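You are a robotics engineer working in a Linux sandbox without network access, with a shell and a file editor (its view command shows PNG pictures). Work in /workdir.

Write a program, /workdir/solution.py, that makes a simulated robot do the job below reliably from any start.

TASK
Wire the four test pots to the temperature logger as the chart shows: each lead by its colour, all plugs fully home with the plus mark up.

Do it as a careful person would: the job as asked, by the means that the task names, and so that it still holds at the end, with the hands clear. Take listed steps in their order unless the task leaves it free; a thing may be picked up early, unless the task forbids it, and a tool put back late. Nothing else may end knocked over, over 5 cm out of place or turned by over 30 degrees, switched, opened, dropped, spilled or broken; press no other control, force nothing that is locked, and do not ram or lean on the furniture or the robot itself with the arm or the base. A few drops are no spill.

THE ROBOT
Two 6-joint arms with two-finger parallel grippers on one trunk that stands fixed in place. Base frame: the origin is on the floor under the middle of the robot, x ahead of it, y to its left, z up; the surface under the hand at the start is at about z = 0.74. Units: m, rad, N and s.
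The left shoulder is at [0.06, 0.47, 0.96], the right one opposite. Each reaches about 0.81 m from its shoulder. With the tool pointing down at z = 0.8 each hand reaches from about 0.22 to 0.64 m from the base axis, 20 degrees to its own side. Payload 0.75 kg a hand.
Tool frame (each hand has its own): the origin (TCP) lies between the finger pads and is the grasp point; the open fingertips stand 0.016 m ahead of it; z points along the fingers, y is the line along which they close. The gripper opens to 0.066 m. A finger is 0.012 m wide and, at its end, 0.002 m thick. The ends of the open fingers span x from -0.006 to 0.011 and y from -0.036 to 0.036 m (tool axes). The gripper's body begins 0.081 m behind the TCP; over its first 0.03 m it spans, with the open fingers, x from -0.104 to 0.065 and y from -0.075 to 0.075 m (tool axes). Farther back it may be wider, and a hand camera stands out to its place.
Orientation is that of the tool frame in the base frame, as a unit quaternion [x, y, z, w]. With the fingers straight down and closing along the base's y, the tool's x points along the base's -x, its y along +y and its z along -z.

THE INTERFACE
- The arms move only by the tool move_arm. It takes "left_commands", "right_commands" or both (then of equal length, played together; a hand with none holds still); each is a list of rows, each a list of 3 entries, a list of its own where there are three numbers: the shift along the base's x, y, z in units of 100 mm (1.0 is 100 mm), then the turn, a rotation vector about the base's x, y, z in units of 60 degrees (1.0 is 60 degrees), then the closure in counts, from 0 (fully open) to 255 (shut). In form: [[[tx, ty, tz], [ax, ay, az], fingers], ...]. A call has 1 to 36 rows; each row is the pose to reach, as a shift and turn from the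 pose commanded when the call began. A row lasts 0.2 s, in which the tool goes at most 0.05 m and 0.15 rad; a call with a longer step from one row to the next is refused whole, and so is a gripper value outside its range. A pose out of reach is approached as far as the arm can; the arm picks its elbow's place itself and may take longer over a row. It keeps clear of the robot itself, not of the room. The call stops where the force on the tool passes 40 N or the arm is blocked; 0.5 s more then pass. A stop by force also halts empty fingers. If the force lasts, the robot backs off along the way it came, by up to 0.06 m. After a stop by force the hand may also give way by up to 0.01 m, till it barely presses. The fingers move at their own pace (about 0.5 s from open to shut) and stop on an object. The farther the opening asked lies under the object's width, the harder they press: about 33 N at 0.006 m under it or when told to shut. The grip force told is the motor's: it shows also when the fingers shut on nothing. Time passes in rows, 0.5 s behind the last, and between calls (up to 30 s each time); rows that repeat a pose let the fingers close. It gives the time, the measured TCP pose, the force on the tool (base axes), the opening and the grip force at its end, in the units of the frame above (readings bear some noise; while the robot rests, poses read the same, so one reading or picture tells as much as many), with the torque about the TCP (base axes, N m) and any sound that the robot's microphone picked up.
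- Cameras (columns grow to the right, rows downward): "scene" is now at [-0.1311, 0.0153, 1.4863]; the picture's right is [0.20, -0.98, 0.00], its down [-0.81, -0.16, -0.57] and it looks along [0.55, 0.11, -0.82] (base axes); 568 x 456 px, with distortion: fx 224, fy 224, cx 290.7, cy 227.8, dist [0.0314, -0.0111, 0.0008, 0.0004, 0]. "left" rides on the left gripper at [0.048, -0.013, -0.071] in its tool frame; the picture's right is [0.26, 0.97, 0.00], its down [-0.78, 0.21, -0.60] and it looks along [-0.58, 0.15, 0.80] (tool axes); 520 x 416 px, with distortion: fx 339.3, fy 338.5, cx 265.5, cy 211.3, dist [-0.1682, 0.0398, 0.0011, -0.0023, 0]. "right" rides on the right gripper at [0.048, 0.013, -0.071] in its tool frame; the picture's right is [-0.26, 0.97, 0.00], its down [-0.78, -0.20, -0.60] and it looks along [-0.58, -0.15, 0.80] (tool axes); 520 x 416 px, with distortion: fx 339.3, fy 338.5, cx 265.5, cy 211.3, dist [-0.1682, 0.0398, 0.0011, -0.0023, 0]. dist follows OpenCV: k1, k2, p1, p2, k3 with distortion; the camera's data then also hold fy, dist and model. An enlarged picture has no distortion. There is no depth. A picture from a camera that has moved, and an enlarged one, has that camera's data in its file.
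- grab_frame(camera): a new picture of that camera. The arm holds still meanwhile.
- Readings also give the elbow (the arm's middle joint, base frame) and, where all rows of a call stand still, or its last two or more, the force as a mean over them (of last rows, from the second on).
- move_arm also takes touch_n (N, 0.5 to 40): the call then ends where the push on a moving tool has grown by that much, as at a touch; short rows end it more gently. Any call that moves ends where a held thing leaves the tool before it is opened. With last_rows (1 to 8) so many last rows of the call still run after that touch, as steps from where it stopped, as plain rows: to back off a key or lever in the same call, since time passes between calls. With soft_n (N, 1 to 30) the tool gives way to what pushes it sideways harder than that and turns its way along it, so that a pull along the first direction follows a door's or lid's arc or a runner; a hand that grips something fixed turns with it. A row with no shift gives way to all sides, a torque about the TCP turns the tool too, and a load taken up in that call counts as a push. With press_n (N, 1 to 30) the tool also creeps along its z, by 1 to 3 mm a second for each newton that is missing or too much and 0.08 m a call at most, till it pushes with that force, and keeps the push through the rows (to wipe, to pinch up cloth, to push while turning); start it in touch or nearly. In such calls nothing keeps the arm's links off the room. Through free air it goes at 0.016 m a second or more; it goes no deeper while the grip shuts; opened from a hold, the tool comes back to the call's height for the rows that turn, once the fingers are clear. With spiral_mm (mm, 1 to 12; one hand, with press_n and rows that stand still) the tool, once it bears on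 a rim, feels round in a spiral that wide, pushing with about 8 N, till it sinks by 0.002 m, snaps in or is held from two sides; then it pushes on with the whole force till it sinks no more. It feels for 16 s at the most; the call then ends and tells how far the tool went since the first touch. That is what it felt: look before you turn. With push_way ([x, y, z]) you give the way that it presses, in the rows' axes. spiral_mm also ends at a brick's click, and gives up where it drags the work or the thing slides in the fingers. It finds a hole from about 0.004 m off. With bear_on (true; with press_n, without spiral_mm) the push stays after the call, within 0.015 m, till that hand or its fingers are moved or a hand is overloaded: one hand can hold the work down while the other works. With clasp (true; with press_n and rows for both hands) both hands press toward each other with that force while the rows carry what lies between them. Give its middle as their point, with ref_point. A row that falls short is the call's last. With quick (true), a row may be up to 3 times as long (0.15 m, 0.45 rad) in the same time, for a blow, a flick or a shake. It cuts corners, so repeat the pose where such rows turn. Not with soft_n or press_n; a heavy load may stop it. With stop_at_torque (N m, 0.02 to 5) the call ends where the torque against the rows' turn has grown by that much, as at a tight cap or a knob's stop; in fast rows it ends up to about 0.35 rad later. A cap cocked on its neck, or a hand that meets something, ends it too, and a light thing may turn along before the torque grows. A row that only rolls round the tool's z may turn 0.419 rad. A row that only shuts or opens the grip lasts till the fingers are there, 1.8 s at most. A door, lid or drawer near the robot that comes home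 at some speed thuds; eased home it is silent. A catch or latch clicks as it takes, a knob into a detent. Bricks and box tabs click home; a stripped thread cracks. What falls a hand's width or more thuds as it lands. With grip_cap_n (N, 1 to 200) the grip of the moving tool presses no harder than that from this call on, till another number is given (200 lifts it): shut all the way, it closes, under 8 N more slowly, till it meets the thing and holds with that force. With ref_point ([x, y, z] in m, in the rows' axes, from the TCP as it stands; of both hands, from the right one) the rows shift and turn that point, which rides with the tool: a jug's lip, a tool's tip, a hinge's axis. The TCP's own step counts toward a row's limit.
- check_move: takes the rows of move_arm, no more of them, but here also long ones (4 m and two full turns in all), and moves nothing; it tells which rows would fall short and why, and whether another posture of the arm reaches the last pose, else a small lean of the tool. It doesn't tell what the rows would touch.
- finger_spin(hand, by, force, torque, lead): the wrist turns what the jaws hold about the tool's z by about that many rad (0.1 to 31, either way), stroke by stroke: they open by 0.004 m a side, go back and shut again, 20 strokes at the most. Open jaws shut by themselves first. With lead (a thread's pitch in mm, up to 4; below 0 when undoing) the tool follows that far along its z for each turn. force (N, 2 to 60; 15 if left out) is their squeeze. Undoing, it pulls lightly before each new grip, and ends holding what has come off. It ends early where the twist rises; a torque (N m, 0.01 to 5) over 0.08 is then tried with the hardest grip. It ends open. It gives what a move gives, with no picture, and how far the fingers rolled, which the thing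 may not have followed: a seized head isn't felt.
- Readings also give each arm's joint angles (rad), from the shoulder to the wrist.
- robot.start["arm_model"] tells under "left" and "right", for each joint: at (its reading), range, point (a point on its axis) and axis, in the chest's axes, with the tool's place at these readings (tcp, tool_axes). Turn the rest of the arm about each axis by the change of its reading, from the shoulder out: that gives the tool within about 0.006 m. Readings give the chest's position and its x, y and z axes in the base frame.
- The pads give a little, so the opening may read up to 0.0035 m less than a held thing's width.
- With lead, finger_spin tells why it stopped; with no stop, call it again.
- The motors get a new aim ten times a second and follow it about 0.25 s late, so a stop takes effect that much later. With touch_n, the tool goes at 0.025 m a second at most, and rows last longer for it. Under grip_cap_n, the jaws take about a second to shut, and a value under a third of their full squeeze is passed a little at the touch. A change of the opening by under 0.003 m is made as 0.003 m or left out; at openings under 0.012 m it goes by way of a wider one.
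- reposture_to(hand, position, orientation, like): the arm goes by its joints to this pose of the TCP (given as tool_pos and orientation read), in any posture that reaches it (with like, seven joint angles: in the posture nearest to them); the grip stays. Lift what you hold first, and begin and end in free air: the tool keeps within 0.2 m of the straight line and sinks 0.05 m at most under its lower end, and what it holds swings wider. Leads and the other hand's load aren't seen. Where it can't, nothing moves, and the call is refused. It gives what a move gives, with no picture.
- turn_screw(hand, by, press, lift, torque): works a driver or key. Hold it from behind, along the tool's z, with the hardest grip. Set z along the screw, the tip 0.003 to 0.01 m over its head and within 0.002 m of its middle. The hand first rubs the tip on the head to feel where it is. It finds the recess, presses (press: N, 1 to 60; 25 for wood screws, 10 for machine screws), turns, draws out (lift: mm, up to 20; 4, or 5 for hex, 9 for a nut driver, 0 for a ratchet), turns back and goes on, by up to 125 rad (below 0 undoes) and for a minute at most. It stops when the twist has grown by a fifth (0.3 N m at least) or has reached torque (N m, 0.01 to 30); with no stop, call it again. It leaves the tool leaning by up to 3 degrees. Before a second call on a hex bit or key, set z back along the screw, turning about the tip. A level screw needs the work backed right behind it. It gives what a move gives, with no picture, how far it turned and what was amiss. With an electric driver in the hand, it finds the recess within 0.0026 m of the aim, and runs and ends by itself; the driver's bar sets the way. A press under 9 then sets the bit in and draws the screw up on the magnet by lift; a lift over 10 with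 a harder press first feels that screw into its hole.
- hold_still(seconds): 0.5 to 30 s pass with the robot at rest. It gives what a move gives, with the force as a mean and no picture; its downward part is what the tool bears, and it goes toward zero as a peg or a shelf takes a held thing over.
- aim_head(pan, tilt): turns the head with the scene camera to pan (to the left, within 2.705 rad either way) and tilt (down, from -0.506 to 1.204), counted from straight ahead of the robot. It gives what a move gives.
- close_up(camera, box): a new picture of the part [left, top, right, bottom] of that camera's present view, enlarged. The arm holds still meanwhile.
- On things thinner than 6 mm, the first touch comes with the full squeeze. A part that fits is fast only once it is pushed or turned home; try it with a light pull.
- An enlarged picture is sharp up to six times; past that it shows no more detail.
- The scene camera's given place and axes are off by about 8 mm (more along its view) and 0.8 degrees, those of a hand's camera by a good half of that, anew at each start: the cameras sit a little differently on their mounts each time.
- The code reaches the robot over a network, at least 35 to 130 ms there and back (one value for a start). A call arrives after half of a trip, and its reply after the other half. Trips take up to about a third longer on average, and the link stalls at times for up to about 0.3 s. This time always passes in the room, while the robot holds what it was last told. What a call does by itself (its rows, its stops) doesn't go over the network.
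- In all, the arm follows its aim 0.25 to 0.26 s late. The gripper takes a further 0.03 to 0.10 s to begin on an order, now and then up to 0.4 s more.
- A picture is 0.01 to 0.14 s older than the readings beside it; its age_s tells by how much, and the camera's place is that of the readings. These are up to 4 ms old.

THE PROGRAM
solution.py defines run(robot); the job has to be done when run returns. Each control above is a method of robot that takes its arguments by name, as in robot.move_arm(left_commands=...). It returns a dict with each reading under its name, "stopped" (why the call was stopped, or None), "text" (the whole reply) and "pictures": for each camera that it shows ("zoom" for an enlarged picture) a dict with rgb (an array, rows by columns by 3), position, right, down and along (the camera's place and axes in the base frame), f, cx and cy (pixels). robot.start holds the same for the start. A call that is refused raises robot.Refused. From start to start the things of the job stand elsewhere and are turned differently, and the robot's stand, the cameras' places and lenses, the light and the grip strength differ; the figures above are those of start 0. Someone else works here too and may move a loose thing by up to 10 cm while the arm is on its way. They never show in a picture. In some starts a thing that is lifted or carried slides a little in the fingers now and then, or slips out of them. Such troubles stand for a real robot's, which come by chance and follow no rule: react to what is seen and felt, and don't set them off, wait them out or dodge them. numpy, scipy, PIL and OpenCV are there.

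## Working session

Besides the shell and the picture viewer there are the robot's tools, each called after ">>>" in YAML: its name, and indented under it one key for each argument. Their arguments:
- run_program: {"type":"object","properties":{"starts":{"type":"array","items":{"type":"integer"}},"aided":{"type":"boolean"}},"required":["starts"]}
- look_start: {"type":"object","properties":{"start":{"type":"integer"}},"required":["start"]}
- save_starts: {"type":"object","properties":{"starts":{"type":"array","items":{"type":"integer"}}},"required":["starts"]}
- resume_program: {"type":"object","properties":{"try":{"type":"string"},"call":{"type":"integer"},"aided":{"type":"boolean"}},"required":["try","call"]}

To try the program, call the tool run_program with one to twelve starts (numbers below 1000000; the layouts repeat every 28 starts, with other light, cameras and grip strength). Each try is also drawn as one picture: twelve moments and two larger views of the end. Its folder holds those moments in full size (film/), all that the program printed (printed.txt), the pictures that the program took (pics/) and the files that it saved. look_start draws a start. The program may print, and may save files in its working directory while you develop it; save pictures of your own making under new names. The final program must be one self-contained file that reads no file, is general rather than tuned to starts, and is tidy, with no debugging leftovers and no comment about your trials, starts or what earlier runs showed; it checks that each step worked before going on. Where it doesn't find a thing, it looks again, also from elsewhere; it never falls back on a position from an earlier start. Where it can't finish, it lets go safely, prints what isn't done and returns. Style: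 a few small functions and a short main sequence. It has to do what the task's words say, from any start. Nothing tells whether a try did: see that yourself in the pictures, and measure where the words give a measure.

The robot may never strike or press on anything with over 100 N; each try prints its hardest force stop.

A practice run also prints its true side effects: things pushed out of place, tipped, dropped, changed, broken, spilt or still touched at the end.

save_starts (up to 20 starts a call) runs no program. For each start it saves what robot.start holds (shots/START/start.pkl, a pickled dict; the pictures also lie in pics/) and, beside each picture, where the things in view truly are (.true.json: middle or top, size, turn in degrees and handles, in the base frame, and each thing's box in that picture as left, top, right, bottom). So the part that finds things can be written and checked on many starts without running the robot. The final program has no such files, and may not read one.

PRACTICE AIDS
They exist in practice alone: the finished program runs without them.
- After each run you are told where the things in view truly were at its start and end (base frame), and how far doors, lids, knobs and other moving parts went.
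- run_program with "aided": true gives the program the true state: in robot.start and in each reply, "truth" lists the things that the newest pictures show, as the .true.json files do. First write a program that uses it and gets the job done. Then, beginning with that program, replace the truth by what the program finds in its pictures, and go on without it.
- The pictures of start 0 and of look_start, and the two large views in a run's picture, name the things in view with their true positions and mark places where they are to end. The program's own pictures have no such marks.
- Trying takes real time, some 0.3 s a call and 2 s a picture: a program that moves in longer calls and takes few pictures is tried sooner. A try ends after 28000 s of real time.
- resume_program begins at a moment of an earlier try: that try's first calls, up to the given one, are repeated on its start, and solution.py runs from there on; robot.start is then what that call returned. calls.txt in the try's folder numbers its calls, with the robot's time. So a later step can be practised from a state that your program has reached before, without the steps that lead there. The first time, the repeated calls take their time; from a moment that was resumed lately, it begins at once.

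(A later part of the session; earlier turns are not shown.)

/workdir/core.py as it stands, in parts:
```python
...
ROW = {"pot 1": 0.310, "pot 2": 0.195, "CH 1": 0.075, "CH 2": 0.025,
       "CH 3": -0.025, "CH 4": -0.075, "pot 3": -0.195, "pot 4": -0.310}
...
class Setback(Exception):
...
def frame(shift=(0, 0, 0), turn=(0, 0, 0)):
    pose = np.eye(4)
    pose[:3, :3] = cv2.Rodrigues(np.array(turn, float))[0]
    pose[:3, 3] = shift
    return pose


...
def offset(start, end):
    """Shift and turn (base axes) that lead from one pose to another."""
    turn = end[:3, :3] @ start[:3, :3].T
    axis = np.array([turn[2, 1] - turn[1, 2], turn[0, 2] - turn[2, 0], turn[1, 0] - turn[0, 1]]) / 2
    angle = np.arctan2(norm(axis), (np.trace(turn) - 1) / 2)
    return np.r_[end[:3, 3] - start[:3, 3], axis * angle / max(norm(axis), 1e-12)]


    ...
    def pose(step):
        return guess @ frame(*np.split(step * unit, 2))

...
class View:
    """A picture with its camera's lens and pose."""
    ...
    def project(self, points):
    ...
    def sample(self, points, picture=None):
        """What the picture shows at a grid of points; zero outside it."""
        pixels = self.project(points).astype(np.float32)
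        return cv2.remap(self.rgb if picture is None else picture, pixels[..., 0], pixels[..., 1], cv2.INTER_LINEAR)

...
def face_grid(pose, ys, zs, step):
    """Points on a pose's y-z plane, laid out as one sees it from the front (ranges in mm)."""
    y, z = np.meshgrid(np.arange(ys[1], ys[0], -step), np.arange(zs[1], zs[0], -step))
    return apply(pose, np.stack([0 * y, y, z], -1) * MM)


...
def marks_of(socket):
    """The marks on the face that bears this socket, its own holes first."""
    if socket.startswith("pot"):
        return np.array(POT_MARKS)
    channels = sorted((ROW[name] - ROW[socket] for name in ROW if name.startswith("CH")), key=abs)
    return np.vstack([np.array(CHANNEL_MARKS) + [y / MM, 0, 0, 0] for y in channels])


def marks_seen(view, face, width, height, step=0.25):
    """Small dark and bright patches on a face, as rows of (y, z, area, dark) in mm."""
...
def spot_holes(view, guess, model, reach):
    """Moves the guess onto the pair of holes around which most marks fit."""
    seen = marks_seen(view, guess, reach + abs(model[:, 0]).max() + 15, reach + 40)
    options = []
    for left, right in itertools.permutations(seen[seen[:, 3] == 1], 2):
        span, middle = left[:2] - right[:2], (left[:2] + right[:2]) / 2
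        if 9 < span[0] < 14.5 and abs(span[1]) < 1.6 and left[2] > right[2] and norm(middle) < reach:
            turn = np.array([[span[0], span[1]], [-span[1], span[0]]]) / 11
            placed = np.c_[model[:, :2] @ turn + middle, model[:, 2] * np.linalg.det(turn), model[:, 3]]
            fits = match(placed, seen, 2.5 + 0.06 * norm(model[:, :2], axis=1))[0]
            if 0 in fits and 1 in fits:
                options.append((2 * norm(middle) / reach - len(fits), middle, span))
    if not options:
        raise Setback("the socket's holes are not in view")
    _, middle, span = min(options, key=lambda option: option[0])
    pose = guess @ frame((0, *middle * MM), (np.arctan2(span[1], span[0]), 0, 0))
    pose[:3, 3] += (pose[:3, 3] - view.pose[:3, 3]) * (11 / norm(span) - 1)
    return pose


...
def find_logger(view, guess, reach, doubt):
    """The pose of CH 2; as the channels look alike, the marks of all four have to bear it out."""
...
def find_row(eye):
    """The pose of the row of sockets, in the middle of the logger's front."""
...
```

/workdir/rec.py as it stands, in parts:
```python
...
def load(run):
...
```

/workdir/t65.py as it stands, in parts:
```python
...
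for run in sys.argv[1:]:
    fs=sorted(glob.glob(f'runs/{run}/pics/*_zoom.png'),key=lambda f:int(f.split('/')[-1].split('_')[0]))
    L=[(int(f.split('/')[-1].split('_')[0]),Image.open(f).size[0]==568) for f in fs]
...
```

```bash
cd /workdir && grep -n "^class Arm" solution.py; sed -n '/^class Arm/,/^def get_bearings/p' solution.py
```

```text
489:class Arm:
class Arm:
    """One arm and its camera.

    `aim` is the commanded posture, `error` by how much the joints are off their readings, `held` the plug's pose in
    the tool frame, and `shift` takes a pose that the head camera saw to where this arm finds it.
    """

    def __init__(self, robot, side):
        self.robot, self.side = robot, side
        model = robot.start["arm_model"][side]
        chest = from_axes(*robot.start["chest axes"], robot.start["chest position"])
        self.zero, points, axes = (np.delete(model[key], 2, 0) for key in ("at", "point", "axis"))
        self.points, self.axes = apply(chest, points), axes @ chest[:3, :3].T
        self.tool = chest @ from_axes(*model["tool_axes"], model["tcp"])
        self.error = np.zeros(6)
        self.take(robot.start)
        self.aim, self.grip, self.shift, self.held = self.joints, 0, np.eye(4), None
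        self.camera = Camera(robot, side)
        self.mount = self.given_mount = inv(self.pose) @ View(self.camera.lens).pose

    def take(self, reply):
        turn = Rotation.from_quat(reply[self.side + "_orientation"]).as_rotvec()
        self.locate(frame(reply[self.side + "_tool_pos"], turn), np.delete(reply[self.side + "_joint angles"], 2))
        self.gap = reply[self.side + "_finger_gap"]
        self.force = np.array(reply[self.side + "_force"])
        self.stopped, self.heard = reply["stopped"], reply.get("heard") or ""

    def locate(self, pose, joints):
        """Works out the true posture and pose from the ones that are read."""
        self.joints = self.solve(pose, joints) + self.error
        self.pose = self.forward(self.joints)[0]

    def forward(self, joints):
        """The tool's pose at these joint angles, and its Jacobian."""
        link, axes, points = np.eye(4), [], []
        for axis, point, angle in zip(self.axes, self.points, joints - self.zero):
            axes.append(link[:3, :3] @ axis)
            points.append(apply(link, point))
            turn = frame(turn=axis * angle)
            link = link @ frame(point - apply(turn, point)) @ turn
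        pose = link @ self.tool
        return pose, np.vstack([np.cross(axes, pose[:3, 3] - np.array(points)).T, np.transpose(axes)])

    def solve(self, target, joints, count=6):
        """Joint angles for a pose; with count 3, for its position alone and with the wrist as it is."""
        joints = joints.copy()
        for _ in range(40):
            pose, jacobian = self.forward(joints)
            error, jacobian = offset(pose, target)[:count], jacobian[:count, :count]
            step = np.linalg.solve(jacobian.T @ jacobian + 1e-4 * np.eye(count), jacobian.T @ error)
            joints[:count] += step / max(1, abs(step).max() / 0.4)
            joints[2] = max(joints[2], 0.3)
            if norm(error) < 2e-5:
                break
        return joints

    def posture(self, target, near=None):
        """Joint angles for a pose, with the wrist bent the way that keeps the forearm nearly unrolled."""
        near = self.joints if near is None else near
        joints = self.solve(target, near)
        options = [joints, np.r_[joints[:3], joints[3] + np.pi, -joints[4], joints[5] + np.pi]]
        for option in options:
            option[3:] = (option[3:] + np.pi) % (2 * np.pi) - np.pi
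        return min(options, key=lambda q: abs(q[3]) + 0.3 * abs(q - near).sum() + 9 * (abs(q[5]) > 2.9))

    def strain(self, pose):
        """How awkward a pose is: by a stretched or low elbow, a straight wrist, or a hand near the platform."""
        wrist = apply(pose, (0, 0, -WRIST)) - self.points[1]
        reach, room = norm(wrist), apply(pose, HAND)[:, 0].min() - PLATFORM
        if reach > 0.597 or room < 0:
            return np.inf
        along = (reach ** 2 + UPPER_ARM ** 2 - FOREARM ** 2) / (2 * reach)
        up = np.cross(wrist, np.cross((0, 0, 1), wrist))
        elbow = wrist * along / reach + up / norm(up) * np.sqrt(UPPER_ARM ** 2 - along ** 2)
        bend = norm(np.cross((wrist - elbow) / FOREARM, pose[:3, 2]))
        excesses = (reach - 0.54) / 0.02, (0.07 - elbow[2]) / 0.005, (0.36 - bend) / 0.08, (0.035 - room) / 0.012
        return sum(max(excess, 0) ** 2 for excess in excesses)

    def send(self, aims):
        """Commands a series of postures, in rows that are short enough."""
        path, aims = [self.aim], list(aims)
        while aims:
            step = offset(self.forward(path[-1])[0], self.forward(aims[0])[0])
            if norm(step[:3]) < 0.04 and norm(step[3:]) < 0.12:
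                path.append(aims.pop(0))
            else:
                aims.insert(0, (path[-1] + aims[0]) / 2)
        while len(path) > 1:
            start, *poses = (self.forward(aim - self.error)[0] for aim in path[:37])
            steps = [offset(start, pose) for pose in poses]
            rows = [[list(step[:3] * 10), list(step[3:] / (60 * DEG)), self.grip] for step in steps]
            reply = self.robot.move_arm(**{self.side + "_commands": rows})
            self.take(reply)
            short = None if self.stopped else re.search(r"out of reach.*?row (\d+)", reply["text"])
            path = path[min(int(short[1]) + 1, len(path) - 1) if short else len(rows):]
            if short:
                self.reposture(path[0])
            self.aim = self.joints if self.stopped else path[0]
            if self.stopped:
                raise Setback(f"the {self.side} arm {self.stopped}")

    def reposture(self, aim):
        """Goes a short way by the joints, which gets the wrist through its straight position."""
        joints = aim - self.error
        pose = self.forward(joints)[0]
        goal = {"position": pose[:3, 3].tolist(), "orientation": Rotation.from_matrix(pose[:3, :3]).as_quat().tolist()}
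        try:
            self.take(self.robot.reposture_to(hand=self.side, like=np.insert(joints, 2, 0).tolist(), **goal))
        except self.robot.Refused:
            self.stopped = "can't reach its goal"

    def move(self, *targets, pace=0.02):
        """Goes straight through the poses, each joint commanded ahead by its dead band.

        A joint that has slid along trails its command by just that band, so its `aim` is taken from its reading.
        """
        begin, here, aims = self.joints, self.joints, [self.aim]
        for target in targets:
            first, last = here, self.posture(target, here)
            start = self.forward(first)[0]
            way = offset(start, self.forward(last)[0])
            count = int(max(norm(way[:3]) / pace, norm(way[3:]) / 0.08, abs(last - first).max() / 0.15)) + 1
            for share in np.r_[1:count, count - 0.4, count - 0.1, count] / count:
                joints = self.solve(frame(start[:3, 3] + share * way[:3]), first + share * (last - first), 3)
                moving = abs(joints - here) > 0.3e-3
                aims.append(np.where(moving, joints + np.sign(joints - here) * PLAY, aims[-1] + joints - here))
                here = joints
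        self.send(aims[1:])
        ahead = aims[-1] - here
        slid = (self.joints - begin) * np.sign(ahead) > 2e-3 if len(aims) < 8 else abs(ahead) > 0.9 * PLAY
        slid[3:] |= abs(self.joints[3] - here[3]) > 0.03
        self.aim = np.where(slid, self.joints + ahead, self.aim)

    def nudge(self, shift):
        self.send([self.solve(frame(shift) @ self.forward(self.aim)[0], self.aim)])

    def creep(self, target):
        """Nudges the tool onto a pose against the joints' friction, but eases off what it comes to bear on."""
        for _ in range(4):
            miss = offset(self.pose, target)[:3]
            if self.force[2] < 9 and norm(miss) > 1.5 * MM:
                self.nudge(miss * min(1, 0.008 / norm(miss)))
        if self.force[2] > 9:
            self.glide(self.joints)

    def glide(self, aim):
        """Eases the command over to another posture."""
        count = int(abs(aim - self.aim).max() / 0.05) + 2
        self.send([self.aim + (aim - self.aim) * share / count for share in range(1, count + 1)])

    def push(self, plug, force):
        """Bears on the held plug along its pins, at a pose, with this force beyond the joints' friction."""
        joints = self.solve(plug @ inv(self.held), self.joints)
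        pose, jacobian = self.forward(joints)
        way = plug[:3, 0] * np.sign(force)
        torques = jacobian.T @ np.r_[way, np.cross(plug[:3, 3] - pose[:3, 3], way)] * abs(force)
        turning = np.linalg.lstsq(jacobian, np.r_[way, 0, 0, 0], rcond=1e-3)[0]
        self.glide(joints + np.clip(turning / 0.3, -1, 1) * PLAY + torques / STIFFNESS)

    def open_to(self, gap):
        self.grip = int(round(255 * max(1 - gap / FULL_GAP, 0)))
        self.send([self.aim])

    def zoom(self, point, times):
        view = self.camera.zoom(point, times, self.pose @ self.mount)
        self.locate(view.pose @ inv(self.given_mount), self.joints - self.error)
        view.pose = self.pose @ self.mount
        for side in (1, -1):
            view.cover(apply(self.pose, (FINGER + [0, self.gap / 2, 0]) * [1, side, 1]))
        return view

    def level(self, seen, true):
        """Learns the joints' errors, which mostly cancel at the tool's tip, from a thing whose true axes are known."""
        in_tool = inv(self.pose) @ seen
        spread = inv(self.forward(self.posture(self.over(0.35, 0.28, 0.8)))[1]) * np.repeat([3.5 * MM, 2.3 * DEG], 3)
        for _ in range(2):
            turn = offset(self.pose @ in_tool, true)[3:]
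            step = spread @ np.linalg.pinv(self.forward(self.joints)[1][3:] @ spread) @ turn
            self.error, self.joints, self.aim = self.error + step, self.joints + step, self.aim + step
            self.pose = self.forward(self.joints)[0]
        return self.pose @ in_tool

    def over(self, x, y, z):
        """The pose that points straight down at a place on this arm's own side."""
        return frame((x, y * np.sign(self.points[1, 1]), z), (0, np.pi, 0))

    def park(self):
        """Goes out of the head camera's way, high beside the bench."""
        goal = self.over(0.30, 0.54, 1.0)
        for _ in range(3):
            if norm(offset(self.pose, goal)[:3]) > 0.04:
                self.move(goal, pace=0.03)

    def calibrate(self):
        """Finds where the hand camera truly sits, from the corners of the open fingertips."""
        views = [View(self.camera.lens)]
        for y in (0.3, 0.4):
            self.move(self.over(0.30, y, 1.0), pace=0.03)
            views.append(self.camera.look())
        sums, pulls = np.zeros((3, 3)), np.zeros(3)
        for side in (1, -1):
            ray = finger_corner(views, self.mount, side) - self.mount[:3, 3]
            across = np.eye(3) - np.outer(ray, ray) / (ray @ ray)
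            sums, pulls = sums + across, pulls + across @ (FINGERTIP + [0, side * FULL_GAP / 2, 0])
        self.mount = frame(np.linalg.solve(sums, pulls) - self.mount[:3, 3]) @ self.mount


# ---------------------------------------------------------------- the bench

def blue_row(view):
    """Roughly where the logger's front is: the place at which the blue of logger and pots fits best."""
    x, y = np.meshgrid(np.arange(0.3, 0.8, 0.005), np.arange(-0.35, 0.35, 0.005))
    places = np.stack([x, y, np.full_like(x, TABLE)], -1)

    def blue(*spots):
        rgb = np.array([view.sample(places + spot) for spot in itertools.product(*spots)]) / view.rgb.mean((0, 1))
        return np.clip((rgb[..., 2] - rgb[..., 0]) / (rgb.sum(-1) + 1e-3), 0, 0.06).mean(0)

    logger = np.linspace(-0.1, 0.1, 11)
    pots = [ROW[name] + side for name in ROW if name.startswith("pot") for side in (-0.03, 0, 0.03)]
    score = (blue([0], logger, [0.005, 0.015, 0.05, 0.09]) + blue([0.01, 0.07], logger, [0.098])
             + blue([0.04], pots, [0.07, 0.08]) - blue([-0.012, -0.03], logger, [0])
             - blue([0], [-0.125, 0.125], [0.01, 0.03, 0.05]))
    return frame(places.reshape(-1, 3)[score.argmax()] + [0, 0, SOCKET_HEIGHT])


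def find_row(eye):
    """The pose of the row of sockets, in the middle of the logger's front."""
    guess = blue_row(View(eye.lens))
    view = eye.zoom(guess[:3, 3], 6)
    pose = find_logger(view, guess @ frame((0, ROW["CH 2"], 0)), 45, (40, 3))
    left, right = (view.at_height(apply(pose, (0, y - ROW["CH 2"], 0)), TABLE + SOCKET_HEIGHT) for y in (0.1, -0.1))
    return frame((left + right) / 2, (0, 0, np.arctan2(right[0] - left[0], left[1] - right[1])))


def flat_chart(view):
    """The colours of the chart's leads from top to bottom, and the chart seen squarely, with 60 pixels to a line."""
    hsv, bars = hsv_of(view.rgb), {}
    for colour, tint in COLOURS.items():
        labels, _, _, sizes = blobs(tinted(hsv, *tint))
        if sizes[:, 0].max(initial=0) < 80:
            raise Setback(f"the chart's {colour} lead is not in view")
        rows, columns = np.nonzero(labels == 1 + sizes[:, 0].argmax())
        ends = np.array([columns.min(), columns.max()])
        bars[colour] = np.c_[ends, np.polyval(np.polyfit(columns, rows, 1), ends)]
    colours = sorted(bars, key=lambda colour: bars[colour][0, 1])
    square = np.array([(x, 37.0 + 60 * line) for line in range(4) for x in (120, 370)])
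    warp = cv2.findHomography(np.vstack([bars[colour] for colour in colours]), square)[0]
    return colours, cv2.warpPerspective(view.rgb[..., 0], warp, (490, 240))


def pair_off(prints, labels):
    """For each piece of print the name of the label that shows the same."""
    def likeness(names):
        return sum(cv2.matchTemplate(labels[name], piece, cv2.TM_CCOEFF_NORMED).max()
                   for name, piece in zip(names, prints))

    second, best = sorted(itertools.permutations(labels), key=likeness)[-2:]
    if likeness(best) - likeness(second) < 0.12:
        raise Setback("the chart is hard to read")
    return best


def read_chart(eye, row):
    """For each colour the pot and the channel that the chart joins with it."""
    colours, chart = flat_chart(eye.zoom(apply(row, (0.26, 0, 0.12)), 3.2))
    around, z = np.meshgrid(np.arange(1, -1, -0.0155), np.arange(90, 35, -0.7))
    wall = np.stack([75 - 45 * np.cos(around), 45 * np.sin(around), z], -1) * MM
    number = face_grid(np.eye(4), (-28, -4), (10, 34), 0.44)
    pots, channels = {}, {}
    for middle in (0.25, 0, -0.25):
        view = eye.zoom(apply(row, (0.05, middle, 0.03)), 5)
        for name in (name for name in ROW if abs(ROW[name] - middle) < 0.1):
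            labels, points = (pots, wall) if middle else (channels, number)
            labels[name] = view.sample(apply(row, points + [0, ROW[name], 0]))[..., 0]
    lines = np.split(chart, 4)
    return dict(zip(colours, zip(pair_off([line[14:46, 12:110] for line in lines], pots),
                                 pair_off([line[12:48, 440:468] for line in lines], channels))))


class Bench:
    """The sockets and the chart, and the table as the head camera last showed it."""

    def __init__(self, robot, gaze):
        self.eye, self.gaze = Camera(robot, "scene"), None
        self.turn_head(gaze)
        self.row = find_row(self.eye)
        self.chart = read_chart(self.eye, self.row)
        self.sockets = {name: self.row @ frame((0, y, 0)) for name, y in ROW.items()}
        self.grid = table_grid((0.18, self.row[0, 3] + 0.06), (-0.6, 0.7), GRID)

    def turn_head(self, gaze):
        if gaze != self.gaze:
            self.eye.robot.aim_head(pan=gaze[0], tilt=gaze[1])
            self.eye.look()
            self.gaze = gaze

    def survey(self, gaze):
        """Maps the table: how strongly each place shows each colour, how bare it is, and where the robot hides it."""
        self.turn_head(gaze)
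        self.tiles = [self.eye.zoom((self.row[0, 3] - 0.13, y, TABLE), 3.8) for y in (0.42, 0.05, -0.32)]
        self.read_map()

    def read_map(self):
        rgb = np.max([tile.sample(self.grid) for tile in self.tiles], 0) / np.median(self.show(self.grid), (0, 1))
        hue, saturation, value = cv2.split(cv2.cvtColor(rgb.astype(np.float32), cv2.COLOR_RGB2HSV))
        self.tints = {colour: np.clip(saturation / least, 0, 1) * np.clip(2.2 - 1.6 * abs(hue - own) / spread, 0, 1)
                      for colour, (own, spread, least) in COLOURS.items()}
        self.bare = 1 - np.max([*self.tints.values(), np.clip(3 - 4 * value, 0, 1)], 0)
        shade = cv2.morphologyEx((value < 0.6).astype(np.uint8), cv2.MORPH_OPEN, np.ones((3, 41)))
        self.hidden = ndimage.binary_dilation(shade, iterations=2) & (self.grid[..., 0] < 0.35)

    def show(self, grid):
        rgb = np.max([tile.sample(grid) for tile in self.tiles], 0)
        x, y, _ = np.moveaxis(apply(inv(self.row), grid), 2, 0)
        rgb[(rgb.max(2) == 0) | (x > -0.006) & (abs(y) < 0.35)] = np.median(rgb, (0, 1))
        return rgb

    def tile(self, pose):
        return min(self.tiles, key=lambda view: norm(view.project(pose[:3, 3]) / view.rgb.shape[1::-1] - 0.5))

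    def loose(self, colour, count):
        """The plugs of this colour that lie on the table, from left to right."""
        plugs = spot_plugs(self.show, self.grid, colour, np.arange(0, 360, 10) * DEG)
        return sorted(plugs[:count], key=lambda plug: -plug[1, 3])

    def holds(self, name, colour):
        """Whether a plug of this colour is at the socket."""
        x, y = np.mgrid[-55:12, -26:27]
        top = apply(self.sockets[name], np.stack([x * MM, y * MM, np.full(x.shape, BODY[2] / 2)], -1))
        tint = tinted(hsv_of(self.tile(self.sockets[name]).sample(top)), *COLOURS[colour])
        return ndimage.uniform_filter(tint.astype(float), (28, 18), mode="constant").max() > 0.7

    def clash(self, tool):
        """How far the box around the hand's body would reach into the room of logger or pots."""
        x, y, z = apply(inv(self.row) @ tool, HAND).T
        fronts = np.min([0.38 - abs(y), x + 0.005, 0.07 - z], 0)
        pots = np.min([0.38 - abs(y), abs(y) - 0.13, x - 0.02, 0.118 - z], 0)
        return max(fronts.max(), pots.max(), 0)

    def cell(self, point):
        """The cell of the map in which a point shows."""
        place = self.tile(frame(point)).at_height(point, self.grid[0, 0, 2])
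        return np.clip(np.round((place - self.grid[0, 0])[:2] / GRID), 1, np.array(self.bare.shape) - 2).astype(int)

    def trace(self, colour, plugs):
        """The cells of the map along a lead, from the one plug's front to the other's."""
        toll = np.where(self.hidden, 2, 41 - 40 * self.tints[colour] + 400 * self.bare ** 2)
        toll[:, [0, -1]] = 1e4
        fronts, middles, tails = ([self.cell(apply(plug, (x, 0, 0))) for plug in plugs] for x in (0, MIDDLE[0], -TAIL))
        for middle in middles:
            cv2.circle(toll, middle[::-1].tolist(), int(0.024 / GRID), 1e3, -1)
        first, last = (np.linspace(*ends, int(TAIL / GRID)).round().astype(int) for ends in zip(fronts, tails))
        return np.vstack([first, cheapest_way(toll, *tails), last[::-1]])


# ---------------------------------------------------------------- handling

def get_bearings(arm, bench, back):
```

```bash
cd /workdir && cat > t66.py <<'E'
import sys,json,glob,cv2,numpy as np
import core
from core import *
np.set_printoptions(precision=2,suppress=True,linewidth=200)
def pic(f):
    d=json.load(open(f.replace('.png','.json'))); d['rgb']=cv2.imread(f)[...,::-1].copy(); return d
d='runs/050_start622/pics/'
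fs=sorted(glob.glob(d+'*_zoom.png'))
class Eye:
    lens=pic(d+'014_scene.png')
    def zoom(s,*a): return View(pic(fs[0]))
row=find_row(Eye()); print(row)
socket=row@frame((0,ROW['CH 2'],0))
ims=[]
for f in fs[5:]:
    v=View(pic(f))
    print(f, v.pose[:3,3], v.project(socket[:3,3]))
    model=marks_of('CH 2'); reach=80
    seen=marks_seen(v,socket,reach+abs(model[:,0]).max()+15,reach+40)
    print(seen[seen[:,3]==1])
    g=face_grid(socket,(-200,200),(-120,120),0.6); ims.append(v.sample(g)[...,::-1])
cv2.imwrite('v/a.png',np.vstack([np.hstack(ims[:2]),np.hstack(ims[2:])]))
E
python t66.py
```

```text
[[ 1.    0.02  0.    0.54]
 [-0.02  1.    0.    0.04]
 [ 0.    0.    1.    0.78]
 [ 0.    0.    0.    1.  ]]
runs/050_start622/pics/022_zoom.png [0.33 0.09 0.89] [273.72 122.09]
[[ 109.35  118.43   10.69    1.  ]
 [   2.65  106.38   11.19    1.  ]
 [  50.08   97.92   14.31    1.  ]
 [  57.1    97.44   14.      1.  ]
 [  41.29   76.96   24.06    1.  ]
 [  50.37   75.85   20.56    1.  ]
 [  56.96   76.09   10.44    1.  ]
 [  46.55   52.81   70.75    1.  ]
 [ 158.71   40.72   32.31    1.  ]
 [ 170.77   37.18   66.88    1.  ]
 [  92.09   21.76   16.31    1.  ]
 [  84.82   22.35   16.38    1.  ]
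 [  67.79   21.12   18.62    1.  ]
 [-191.02    8.01   11.56    1.  ]
 [-182.61    6.63   17.19    1.  ]
 [  14.43    3.15   22.62    1.  ]
 [  -4.53   -0.43    9.69    1.  ]
 [-196.32   -4.04   15.31    1.  ]
 [  68.59   -4.53   24.69    1.  ]
 [ 170.61   -9.86   43.12    1.  ]
 [ -91.57   -8.11   16.56    1.  ]
 [ -81.62   -9.71   23.62    1.  ]
 [ -44.93  -15.64   18.69    1.  ]
 [ -34.21  -17.39   26.69    1.  ]
 [   5.22  -23.8    21.38    1.  ]
 [  16.81  -25.7    30.44    1.  ]
 [  59.41  -32.59   24.31    1.  ]
 [  71.9   -34.63   34.38    1.  ]
 [  -3.28  -35.05   22.69    1.  ]
 [   4.02  -35.76   23.62    1.  ]]
runs/050_start622/pics/024_zoom.png [0.35 0.09 0.89] [284.51 106.28]
[[  95.54  118.44   10.31    1.  ]
 [  44.04  102.32   12.56    1.  ]
 [  51.03  101.73   12.75    1.  ]
 [  35.82   81.84   24.25    1.  ]
 [  44.49   80.62   20.12    1.  ]
 [ 154.48   41.66   35.25    1.  ]
 [-183.72   39.5    20.69    1.  ]
 [  19.72   29.02   50.31    1.  ]
 [  36.25   25.91   51.12    1.  ]
 [  89.44   20.55   16.06    1.  ]
 [  81.95   21.17   18.56    1.  ]
 [  64.66   20.07   20.56    1.  ]
 [-195.85   10.28   11.62    1.  ]
 [-187.45    8.79   17.62    1.  ]
 [  10.47    2.49   22.38    1.  ]
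 [  -8.65   -0.87   11.19    1.  ]
 [-201.37   -1.74   14.38    1.  ]
 [  65.46   -6.04   25.44    1.  ]
 [ -96.54   -7.4    17.      1.  ]
 [ -86.5    -9.21   24.12    1.  ]
 [ -49.64  -15.76   19.75    1.  ]
 [ -38.83  -17.67   27.56    1.  ]
 [   1.07  -24.8    22.25    1.  ]
 [  12.78  -26.86   31.88    1.  ]
 [  56.03  -34.6    25.81    1.  ]
 [  68.78  -36.84   36.12    1.  ]]
runs/050_start622/pics/026_zoom.png [0.37 0.09 0.9 ] [288.08  88.38]
[[  86.05  118.44   10.31    1.  ]
 [  -1.46  112.29    9.19    1.  ]
 [  47.79  103.88   11.19    1.  ]
 [-100.14   85.54   17.31    1.  ]
 [  33.6    85.02   21.94    1.  ]
 [  41.72   83.69   16.31    1.  ]
 [-167.37   60.31   42.19    1.  ]
 [  47.84   59.03    8.38    1.  ]
 [  16.57   30.97   52.69    1.  ]
 [  33.09   27.67   53.88    1.  ]
 [  44.74   25.62    9.31    1.  ]
 [  86.77   21.54   18.81    1.  ]
 [  79.27   22.36   19.44    1.  ]
 [  71.88   21.44   10.38    1.  ]
 [  61.73   21.53   21.38    1.  ]
 [  66.88   21.37   14.56    1.  ]
 [ 134.23   20.72   38.25    1.  ]
 [-196.71   14.22   11.25    1.  ]
 [-188.49   12.65   16.62    1.  ]
 [   7.13    4.23   22.81    1.  ]
 [-201.97    2.23   13.69    1.  ]
 [ -11.97    1.12   11.      1.  ]
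 [ -99.49   -4.52   16.62    1.  ]
 [  62.4    -5.05   25.94    1.  ]
 [ -89.6    -6.43   24.5     1.  ]
 [ -53.03  -13.46   19.88    1.  ]
 [ -42.28  -15.52   28.44    1.  ]
 [  -2.48  -23.2    22.94    1.  ]
 [   9.25  -25.47   32.88    1.  ]
 [  52.82  -33.87   26.62    1.  ]
 [  65.68  -36.36   38.44    1.  ]]
runs/050_start622/pics/029_zoom.png [0.31 0.09 0.9 ] [289.7  123.73]
[[ 103.34  118.48   10.31    1.  ]
 [  54.36  100.44    8.12    1.  ]
 [  39.44   77.89   28.      1.  ]
 [  55.84   44.15    8.62    1.  ]
 [ 161.62   37.44   32.44    1.  ]
 [ 173.96   33.73   66.81    1.  ]
 [-179.5    34.51   97.      1.  ]
 [  42.22   21.69   51.94    1.  ]
 [ 149.7    13.83   85.38    1.  ]
 [  95.07   17.79   12.38    1.  ]
 [  70.53   16.68   16.69    1.  ]
 [-194.39    2.77   12.5     1.  ]
 [-185.54    1.36   18.      1.  ]
 [  16.79   -1.79   21.88    1.  ]
 [  -2.45   -5.31    9.88    1.  ]
 [-199.89   -9.69   16.      1.  ]
 [  71.53   -9.31   24.06    1.  ]
 [ 174.07  -14.13   44.19    1.  ]
 [ -91.22  -13.44   16.88    1.  ]
 [ -80.96  -15.03   24.31    1.  ]
 [ -43.37  -20.91   18.5     1.  ]
 [ -32.44  -22.64   27.12    1.  ]
 [   7.71  -28.99   21.25    1.  ]
 [  19.43  -30.79   30.19    1.  ]
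 [  62.46  -37.54   24.12    1.  ]
 [  75.03  -39.54   34.12    1.  ]]
```

View /workdir/v/a.png

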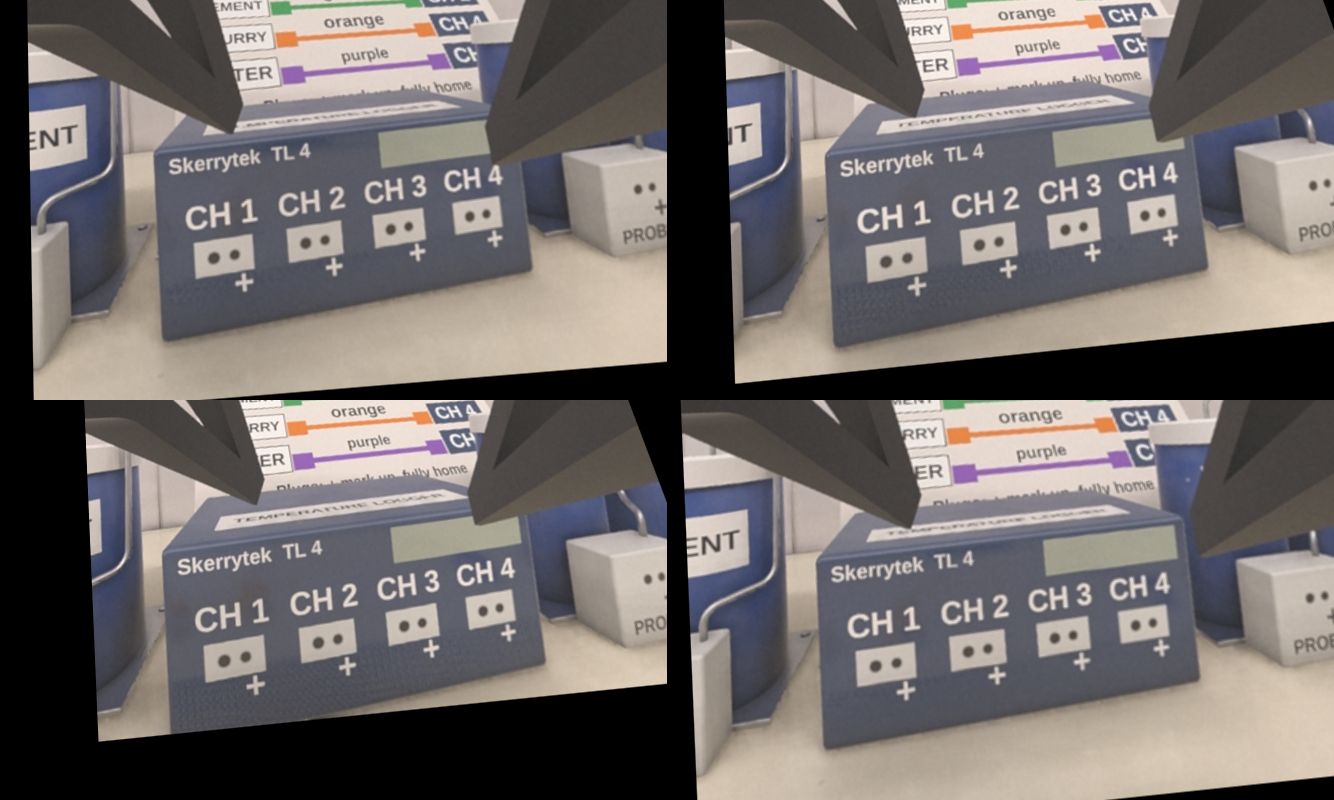

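```bash
cd /workdir && grep -n "find_socket(\|spot_holes(\|find_logger(" solution.py; python - <<'E'
s=open('core_s.py').read()
a='''    """Moves the guess onto the pair of holes around which most marks fit."""
    seen = marks_seen(view, guess, reach + abs(model[:, 0]).max() + 15, reach + 40)
    options = []
'''
b='''    """Moves the guess onto the pair of holes around which most marks fit; a wide search allows more slant."""
    seen = marks_seen(view, guess, reach + abs(model[:, 0]).max() + 15, reach + 40)
    options, slant = [], 3.6 if reach > 50 else 1.6
'''
assert s.count(a)==1; s=s.replace(a,b)
a="abs(span[1]) < 1.6 and"; assert s.count(a)==1; s=s.replace(a,"abs(span[1]) < slant and")
open('core.py','w').write(s)
E
cat > t67.py <<'E'
import sys,json,glob,cv2,numpy as np,os
os.environ['OMP_NUM_THREADS']='1'
import core, core_s
from multiprocessing import Pool
cv2.setNumThreads(1)
np.set_printoptions(precision=1,suppress=True,linewidth=200)
def pic(f):
    d=json.load(open(f.replace('.png','.json'))); d['rgb']=cv2.imread(f)[...,::-1].copy(); return d
def one(d):
    fs=sorted(glob.glob(d+'/pics/*_zoom.png')); sc=sorted(glob.glob(d+'/pics/*_scene.png'))
    out=[]
    class Eye:
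        lens=pic(sc[1])
        def zoom(s,*a): return core.View(pic(fs[0]))
    try: row=core.find_row(Eye())
    except Exception as e: return [f'{d} row {e}']
    socket=row@core.frame((0,core.ROW['CH 2'],0))
    for f in fs[5:9]:
        p=pic(f)
        if p['position'][0]<0: break
        r=[]
        for m in (core_s,core):
            try:
                o=m.offset(socket,m.find_logger(m.View(p),socket,80,(20,4))); r.append(np.r_[o[:3]*1000,o[3:]/m.DEG])
            except m.Setback as e: r.append(str(e))
        same=not isinstance(r[0],str) and not isinstance(r[1],str) and abs(r[0]-r[1]).max()<0.3
        out.append(f'{f[5:]} '+(f'same {r[1]}' if same else f'DIFF {r[0]} -> {r[1]}'))
    return out
if __name__=='__main__':
    ds=sorted(glob.glob('runs/050_*'))+sorted(glob.glob('runs/049_*'))+sorted(glob.glob('runs/047_*'))
    with Pool(os.cpu_count()) as P:
        for o in P.imap(one,ds): print('\n'.join(o),flush=True)
E
nproc; time timeout 200 python t67.py
```

```text
287:def spot_holes(view, guess, model, reach):
307:def find_socket(view, guess, socket, reach, doubt):
310:    pose = spot_holes(view, guess, model, reach)
324:def find_logger(view, guess, reach, doubt):
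326:    pose, _ = find_socket(view, guess, "CH 2", reach, doubt)
329:            seen, count = find_socket(view, pose @ frame((0, ROW[name] - ROW["CH 2"], 0)), "CH 2", 12, doubt)
346:        pose = spot_holes(view, guess, holes, 10)
719:    pose = find_logger(view, guess @ frame((0, ROW["CH 2"], 0)), 45, (40, 3))
853:    seen = find_logger(arm.zoom(socket[:3, 3], 1), socket, 80, (20, 4))
973:    seen, _ = find_socket(sight_held(arm, colour), guess, name, 22 if name.startswith("CH") else 35, (8, 2.5))
2
050_start616/pics/022_zoom.png same [33.1 15.4 -1.3 -0.6  0.4  1.1]
050_start616/pics/027_zoom.png same [ 36.4   4.5 -10.8  -5.1  -0.2   1.6]
050_start619/pics/022_zoom.png same [ 1.5  6.  -4.1  1.6  0.9 -0.6]
050_start619/pics/026_zoom.png same [-10.3   1.3  11.3   0.9  -1.    0.5]
050_start622/pics/022_zoom.png DIFF the socket's holes are not in view -> [-14.4  12.2 -15.6  -4.    4.9   8.5]
050_start622/pics/024_zoom.png DIFF the socket's holes are not in view -> [-15.6   8.1 -14.5  -4.2   5.1   8.3]
050_start622/pics/026_zoom.png DIFF the socket's holes are not in view -> [-15.1   5.  -12.2  -4.5   5.    8.2]
050_start622/pics/029_zoom.png DIFF the socket's holes are not in view -> [-17.1  14.  -18.9  -3.7   4.9   8.4]
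050_start625/pics/022_zoom.png same [-4.3 -1.8 -0.7 -1.3  2.2 -0.8]
050_start625/pics/026_zoom.png same [ -4.1   4.6 -13.9   0.1   2.6   1.3]
050_start628/pics/022_zoom.png same [23.8 14.   4.5  2.5 -2.3 -1.6]
050_start628/pics/026_zoom.png same [ 1.8 17.5  2.1  0.9  0.6 -0.6]
050_start631/pics/022_zoom.png same [ -7.  -11.3  -5.8   1.9  -0.2  -3.2]
050_start631/pics/026_zoom.png same [-13.5  -4.9   0.7   2.9   3.   -2.4]
050_start634/pics/022_zoom.png same [ 6.4 25.3 -9.2  0.2  1.3  4.4]
050_start634/pics/026_zoom.png same [-14.1  11.    3.1   1.    0.9   1.2]
050_start637/pics/022_zoom.png same [ -9.   39.6 -14.1  -1.8   3.6   6. ]
050_start637/pics/026_zoom.png same [-8.1  2.6 -7.8  0.6  2.2 -0.1]
050_start640/pics/022_zoom.png same [ -1.2  38.1 -13.4  -1.5   2.1   7.5]
050_start640/pics/027_zoom.png same [-3.6 24.8 21.2  2.2 -2.1  1. ]
050_start643/pics/022_zoom.png same [-9.3 -7.1 -0.7 -1.6  1.2  0.1]
050_start643/pics/026_zoom.png same [-9.6  4.2 -2.  -3.9  0.4  4.6]
049_start560/pics/022_zoom.png same [-10.6   3.1  -9.9  -0.4   0.4   1.1]
049_start560/pics/027_zoom.png same [-12.1 -18.8  -6.3  -4.6  -0.2   2.2]
049_start561/pics/022_zoom.png same [11.4  3.5 -5.5  1.3  0.7 -1.5]
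049_start561/pics/026_zoom.png same [-0.6 12.  -6.3  4.2  3.1 -0.4]
049_start564/pics/022_zoom.png same [ -4.8 -37.5   4.1  -1.    0.4  -5.9]
049_start564/pics/026_zoom.png same [-2.6  2.  -7.2  3.3  2.3 -1.6]
049_start567/pics/022_zoom.png same [ 6.1 14.5  6.3  2.3 -1.   0.3]
049_start567/pics/026_zoom.png same [-11.4 -19.6 -19.1   0.5   5.2  -2. ]
049_start569/pics/022_zoom.png same [-12.6   1.8  -3.6  -1.6   1.8  -0.4]
049_start569/pics/026_zoom.png same [-15.1   5.7 -13.   -0.8   2.5   1.5]
049_start570/pics/022_zoom.png same [ -8.1   0.6 -10.4  -2.4   1.8   2. ]
049_start570/pics/026_zoom.png same [-37.5  22.6  12.8   0.3  -2.7   4.7]
049_start573/pics/022_zoom.png same [19.9  4.  -4.3  1.8  0.1  0. ]
049_start573/pics/026_zoom.png same [ 1.7  8.4  7.4  1.1 -1.   1. ]
049_start584/pics/022_zoom.png same [ -0.   34.4 -12.6  -1.    2.5   7.3]
049_start584/pics/027_zoom.png DIFF the logger's front is not in view -> the logger's front is not in view
049_start584/pics/029_zoom.png same [-11.5   9.2  15.    2.3  -1.4   0.5]
049_start584/pics/032_zoom.png same [-11.1   8.5  13.5   2.1  -1.8   0.5]
049_start586/pics/022_zoom.png same [-24.4  -3.9  -4.   -1.3   2.    3.9]
049_start586/pics/026_zoom.png same [-30.2   0.9  -8.7   4.6   3.5   0.5]
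049_start613/pics/022_zoom.png same [10.2  5.4 -0.4  1.2  1.1 -1.6]
049_start613/pics/026_zoom.png same [ 11.3 -14.2  -2.2   1.    1.   -3.9]
047_start532/pics/022_zoom.png same [ 19.5  24.3 -11.7  -0.2   1.3   1.1]
047_start532/pics/027_zoom.png same [19.6  5.5 -3.8 -4.5 -0.8  1.9]
047_start534/pics/022_zoom.png same [  3.8 -24.2   8.9   0.2  -0.5  -3.3]
047_start534/pics/026_zoom.png same [ 6.4 -7.   7.8  1.4 -0.2 -2.4]
047_start535/pics/022_zoom.png same [ 2.3 -2.2 -2.   1.5  0.3  0.6]
047_start535/pics/027_zoom.png same [-2.6 -6.8  2.7  1.2 -0.6  0.7]
047_start544/pics/022_zoom.png same [12.4  7.4  8.6  2.5 -1.7 -1.2]
047_start544/pics/026_zoom.png same [ 0.2 22.8 -4.4  1.5  0.9  0.3]
047_start549/pics/022_zoom.png same [11.3  9.9 -3.6 -1.2  0.3 -0.4]
047_start549/pics/027_zoom.png same [ 3.6 15.6 -8.2 -0.1  3.1 -0. ]
047_start550/pics/022_zoom.png same [ 1.1 27.2 -4.4  0.1  1.2  3.6]
047_start550/pics/026_zoom.png same [-17.7  14.3  -1.6   1.3   0.6   1.2]
047_start555/pics/022_zoom.png same [-17.2  14.7  -2.4  -0.3   0.6   2.6]
047_start555/pics/026_zoom.png same [-5.6 -9.4 -7.7  0.9  2.8 -3.9]
047_start559/pics/022_zoom.png same [-26.  -11.7   2.1  -1.8   0.8   0.3]
047_start559/pics/026_zoom.png same [ 5.3 -1.5 -6.3 -4.  -0.2  4.5]
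047_start581/pics/022_zoom.png same [-10.8  18.6  -8.4  -1.8   3.2   6.3]
047_start581/pics/026_zoom.png same [-23.6 -14.9  -9.9   1.    2.7  -0.7]
047_start585/pics/022_zoom.png same [-6.1 -2.6  4.7  0.7  0.7 -1.6]
047_start585/pics/026_zoom.png same [ -0.4 -19.2  -4.2   1.3   1.   -4.6]
real	1m0.159s
user	1m39.456s
sys	0m16.627s
```

```bash
cd /workdir && cp core.py solution.py && cp core.py core_t.py && awk 'length>120' solution.py | wc -l; diff core_s.py solution.py; python - <<'E'
import glob,os,collections,time
b=collections.defaultdict(list)
for d in glob.glob('runs/0*'):
    k=d[5:8]
    try:
        n=len(open(d+'/calls.txt').read().splitlines())
        b[k].append((os.path.getmtime(d+'/printed.txt'),n))
    except Exception as e: pass
prev=None
for k in sorted(b)[-24:]:
    t=[x for x,_ in b[k]]
    print(k,len(t),'calls max',max(n for _,n in b[k]),time.strftime('%d %H:%M',time.gmtime(min(t))),time.strftime('%H:%M',time.gmtime(max(t))), 'since prev', None if prev is None else round((max(t)-prev)/60))
    prev=max(t)
E
```

```text
0
288c288
<     """Moves the guess onto the pair of holes around which most marks fit."""
---
>     """Moves the guess onto the pair of holes around which most marks fit; a wide search allows more slant."""
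290c290
<     options = []
---
>     options, slant = [], 3.6 if reach > 50 else 1.6
293c293
<         if 9 < span[0] < 14.5 and abs(span[1]) < 1.6 and left[2] > right[2] and norm(middle) < reach:
---
>         if 9 < span[0] < 14.5 and abs(span[1]) < slant and left[2] > right[2] and norm(middle) < reach:
027 6 calls max 562 25 15:16 15:21 since prev None
028 2 calls max 518 25 15:42 15:46 since prev 26
029 12 calls max 711 25 16:24 16:32 since prev 46
030 12 calls max 1249 25 16:46 17:34 since prev 62
031 10 calls max 721 25 18:12 18:21 since prev 47
032 1 calls max 84 25 18:34 18:34 since prev 13
033 10 calls max 906 25 19:02 19:28 since prev 54
034 3 calls max 494 25 20:12 20:18 since prev 50
035 3 calls max 1195 25 21:08 21:38 since prev 80
036 4 calls max 558 25 22:01 22:20 since prev 42
037 1 calls max 213 25 22:43 22:43 since prev 23
038 1 calls max 268 25 22:50 22:50 since prev 7
039 1 calls max 240 25 23:08 23:08 since prev 18
040 1 calls max 260 25 23:16 23:16 since prev 8
041 10 calls max 1192 25 23:49 00:29 since prev 73
042 10 calls max 786 26 01:21 01:36 since prev 67
043 10 calls max 698 26 02:26 02:32 since prev 57
044 9 calls max 703 26 03:06 03:15 since prev 42
045 9 calls max 804 26 03:42 03:54 since prev 40
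046 4 calls max 778 26 04:21 04:35 since prev 41
047 10 calls max 1110 26 05:08 05:27 since prev 52
048 6 calls max 829 26 05:58 06:07 since prev 40
049 10 calls max 962 26 06:33 06:47 since prev 40
050 10 calls max 828 26 06:52 07:18 since prev 31
```

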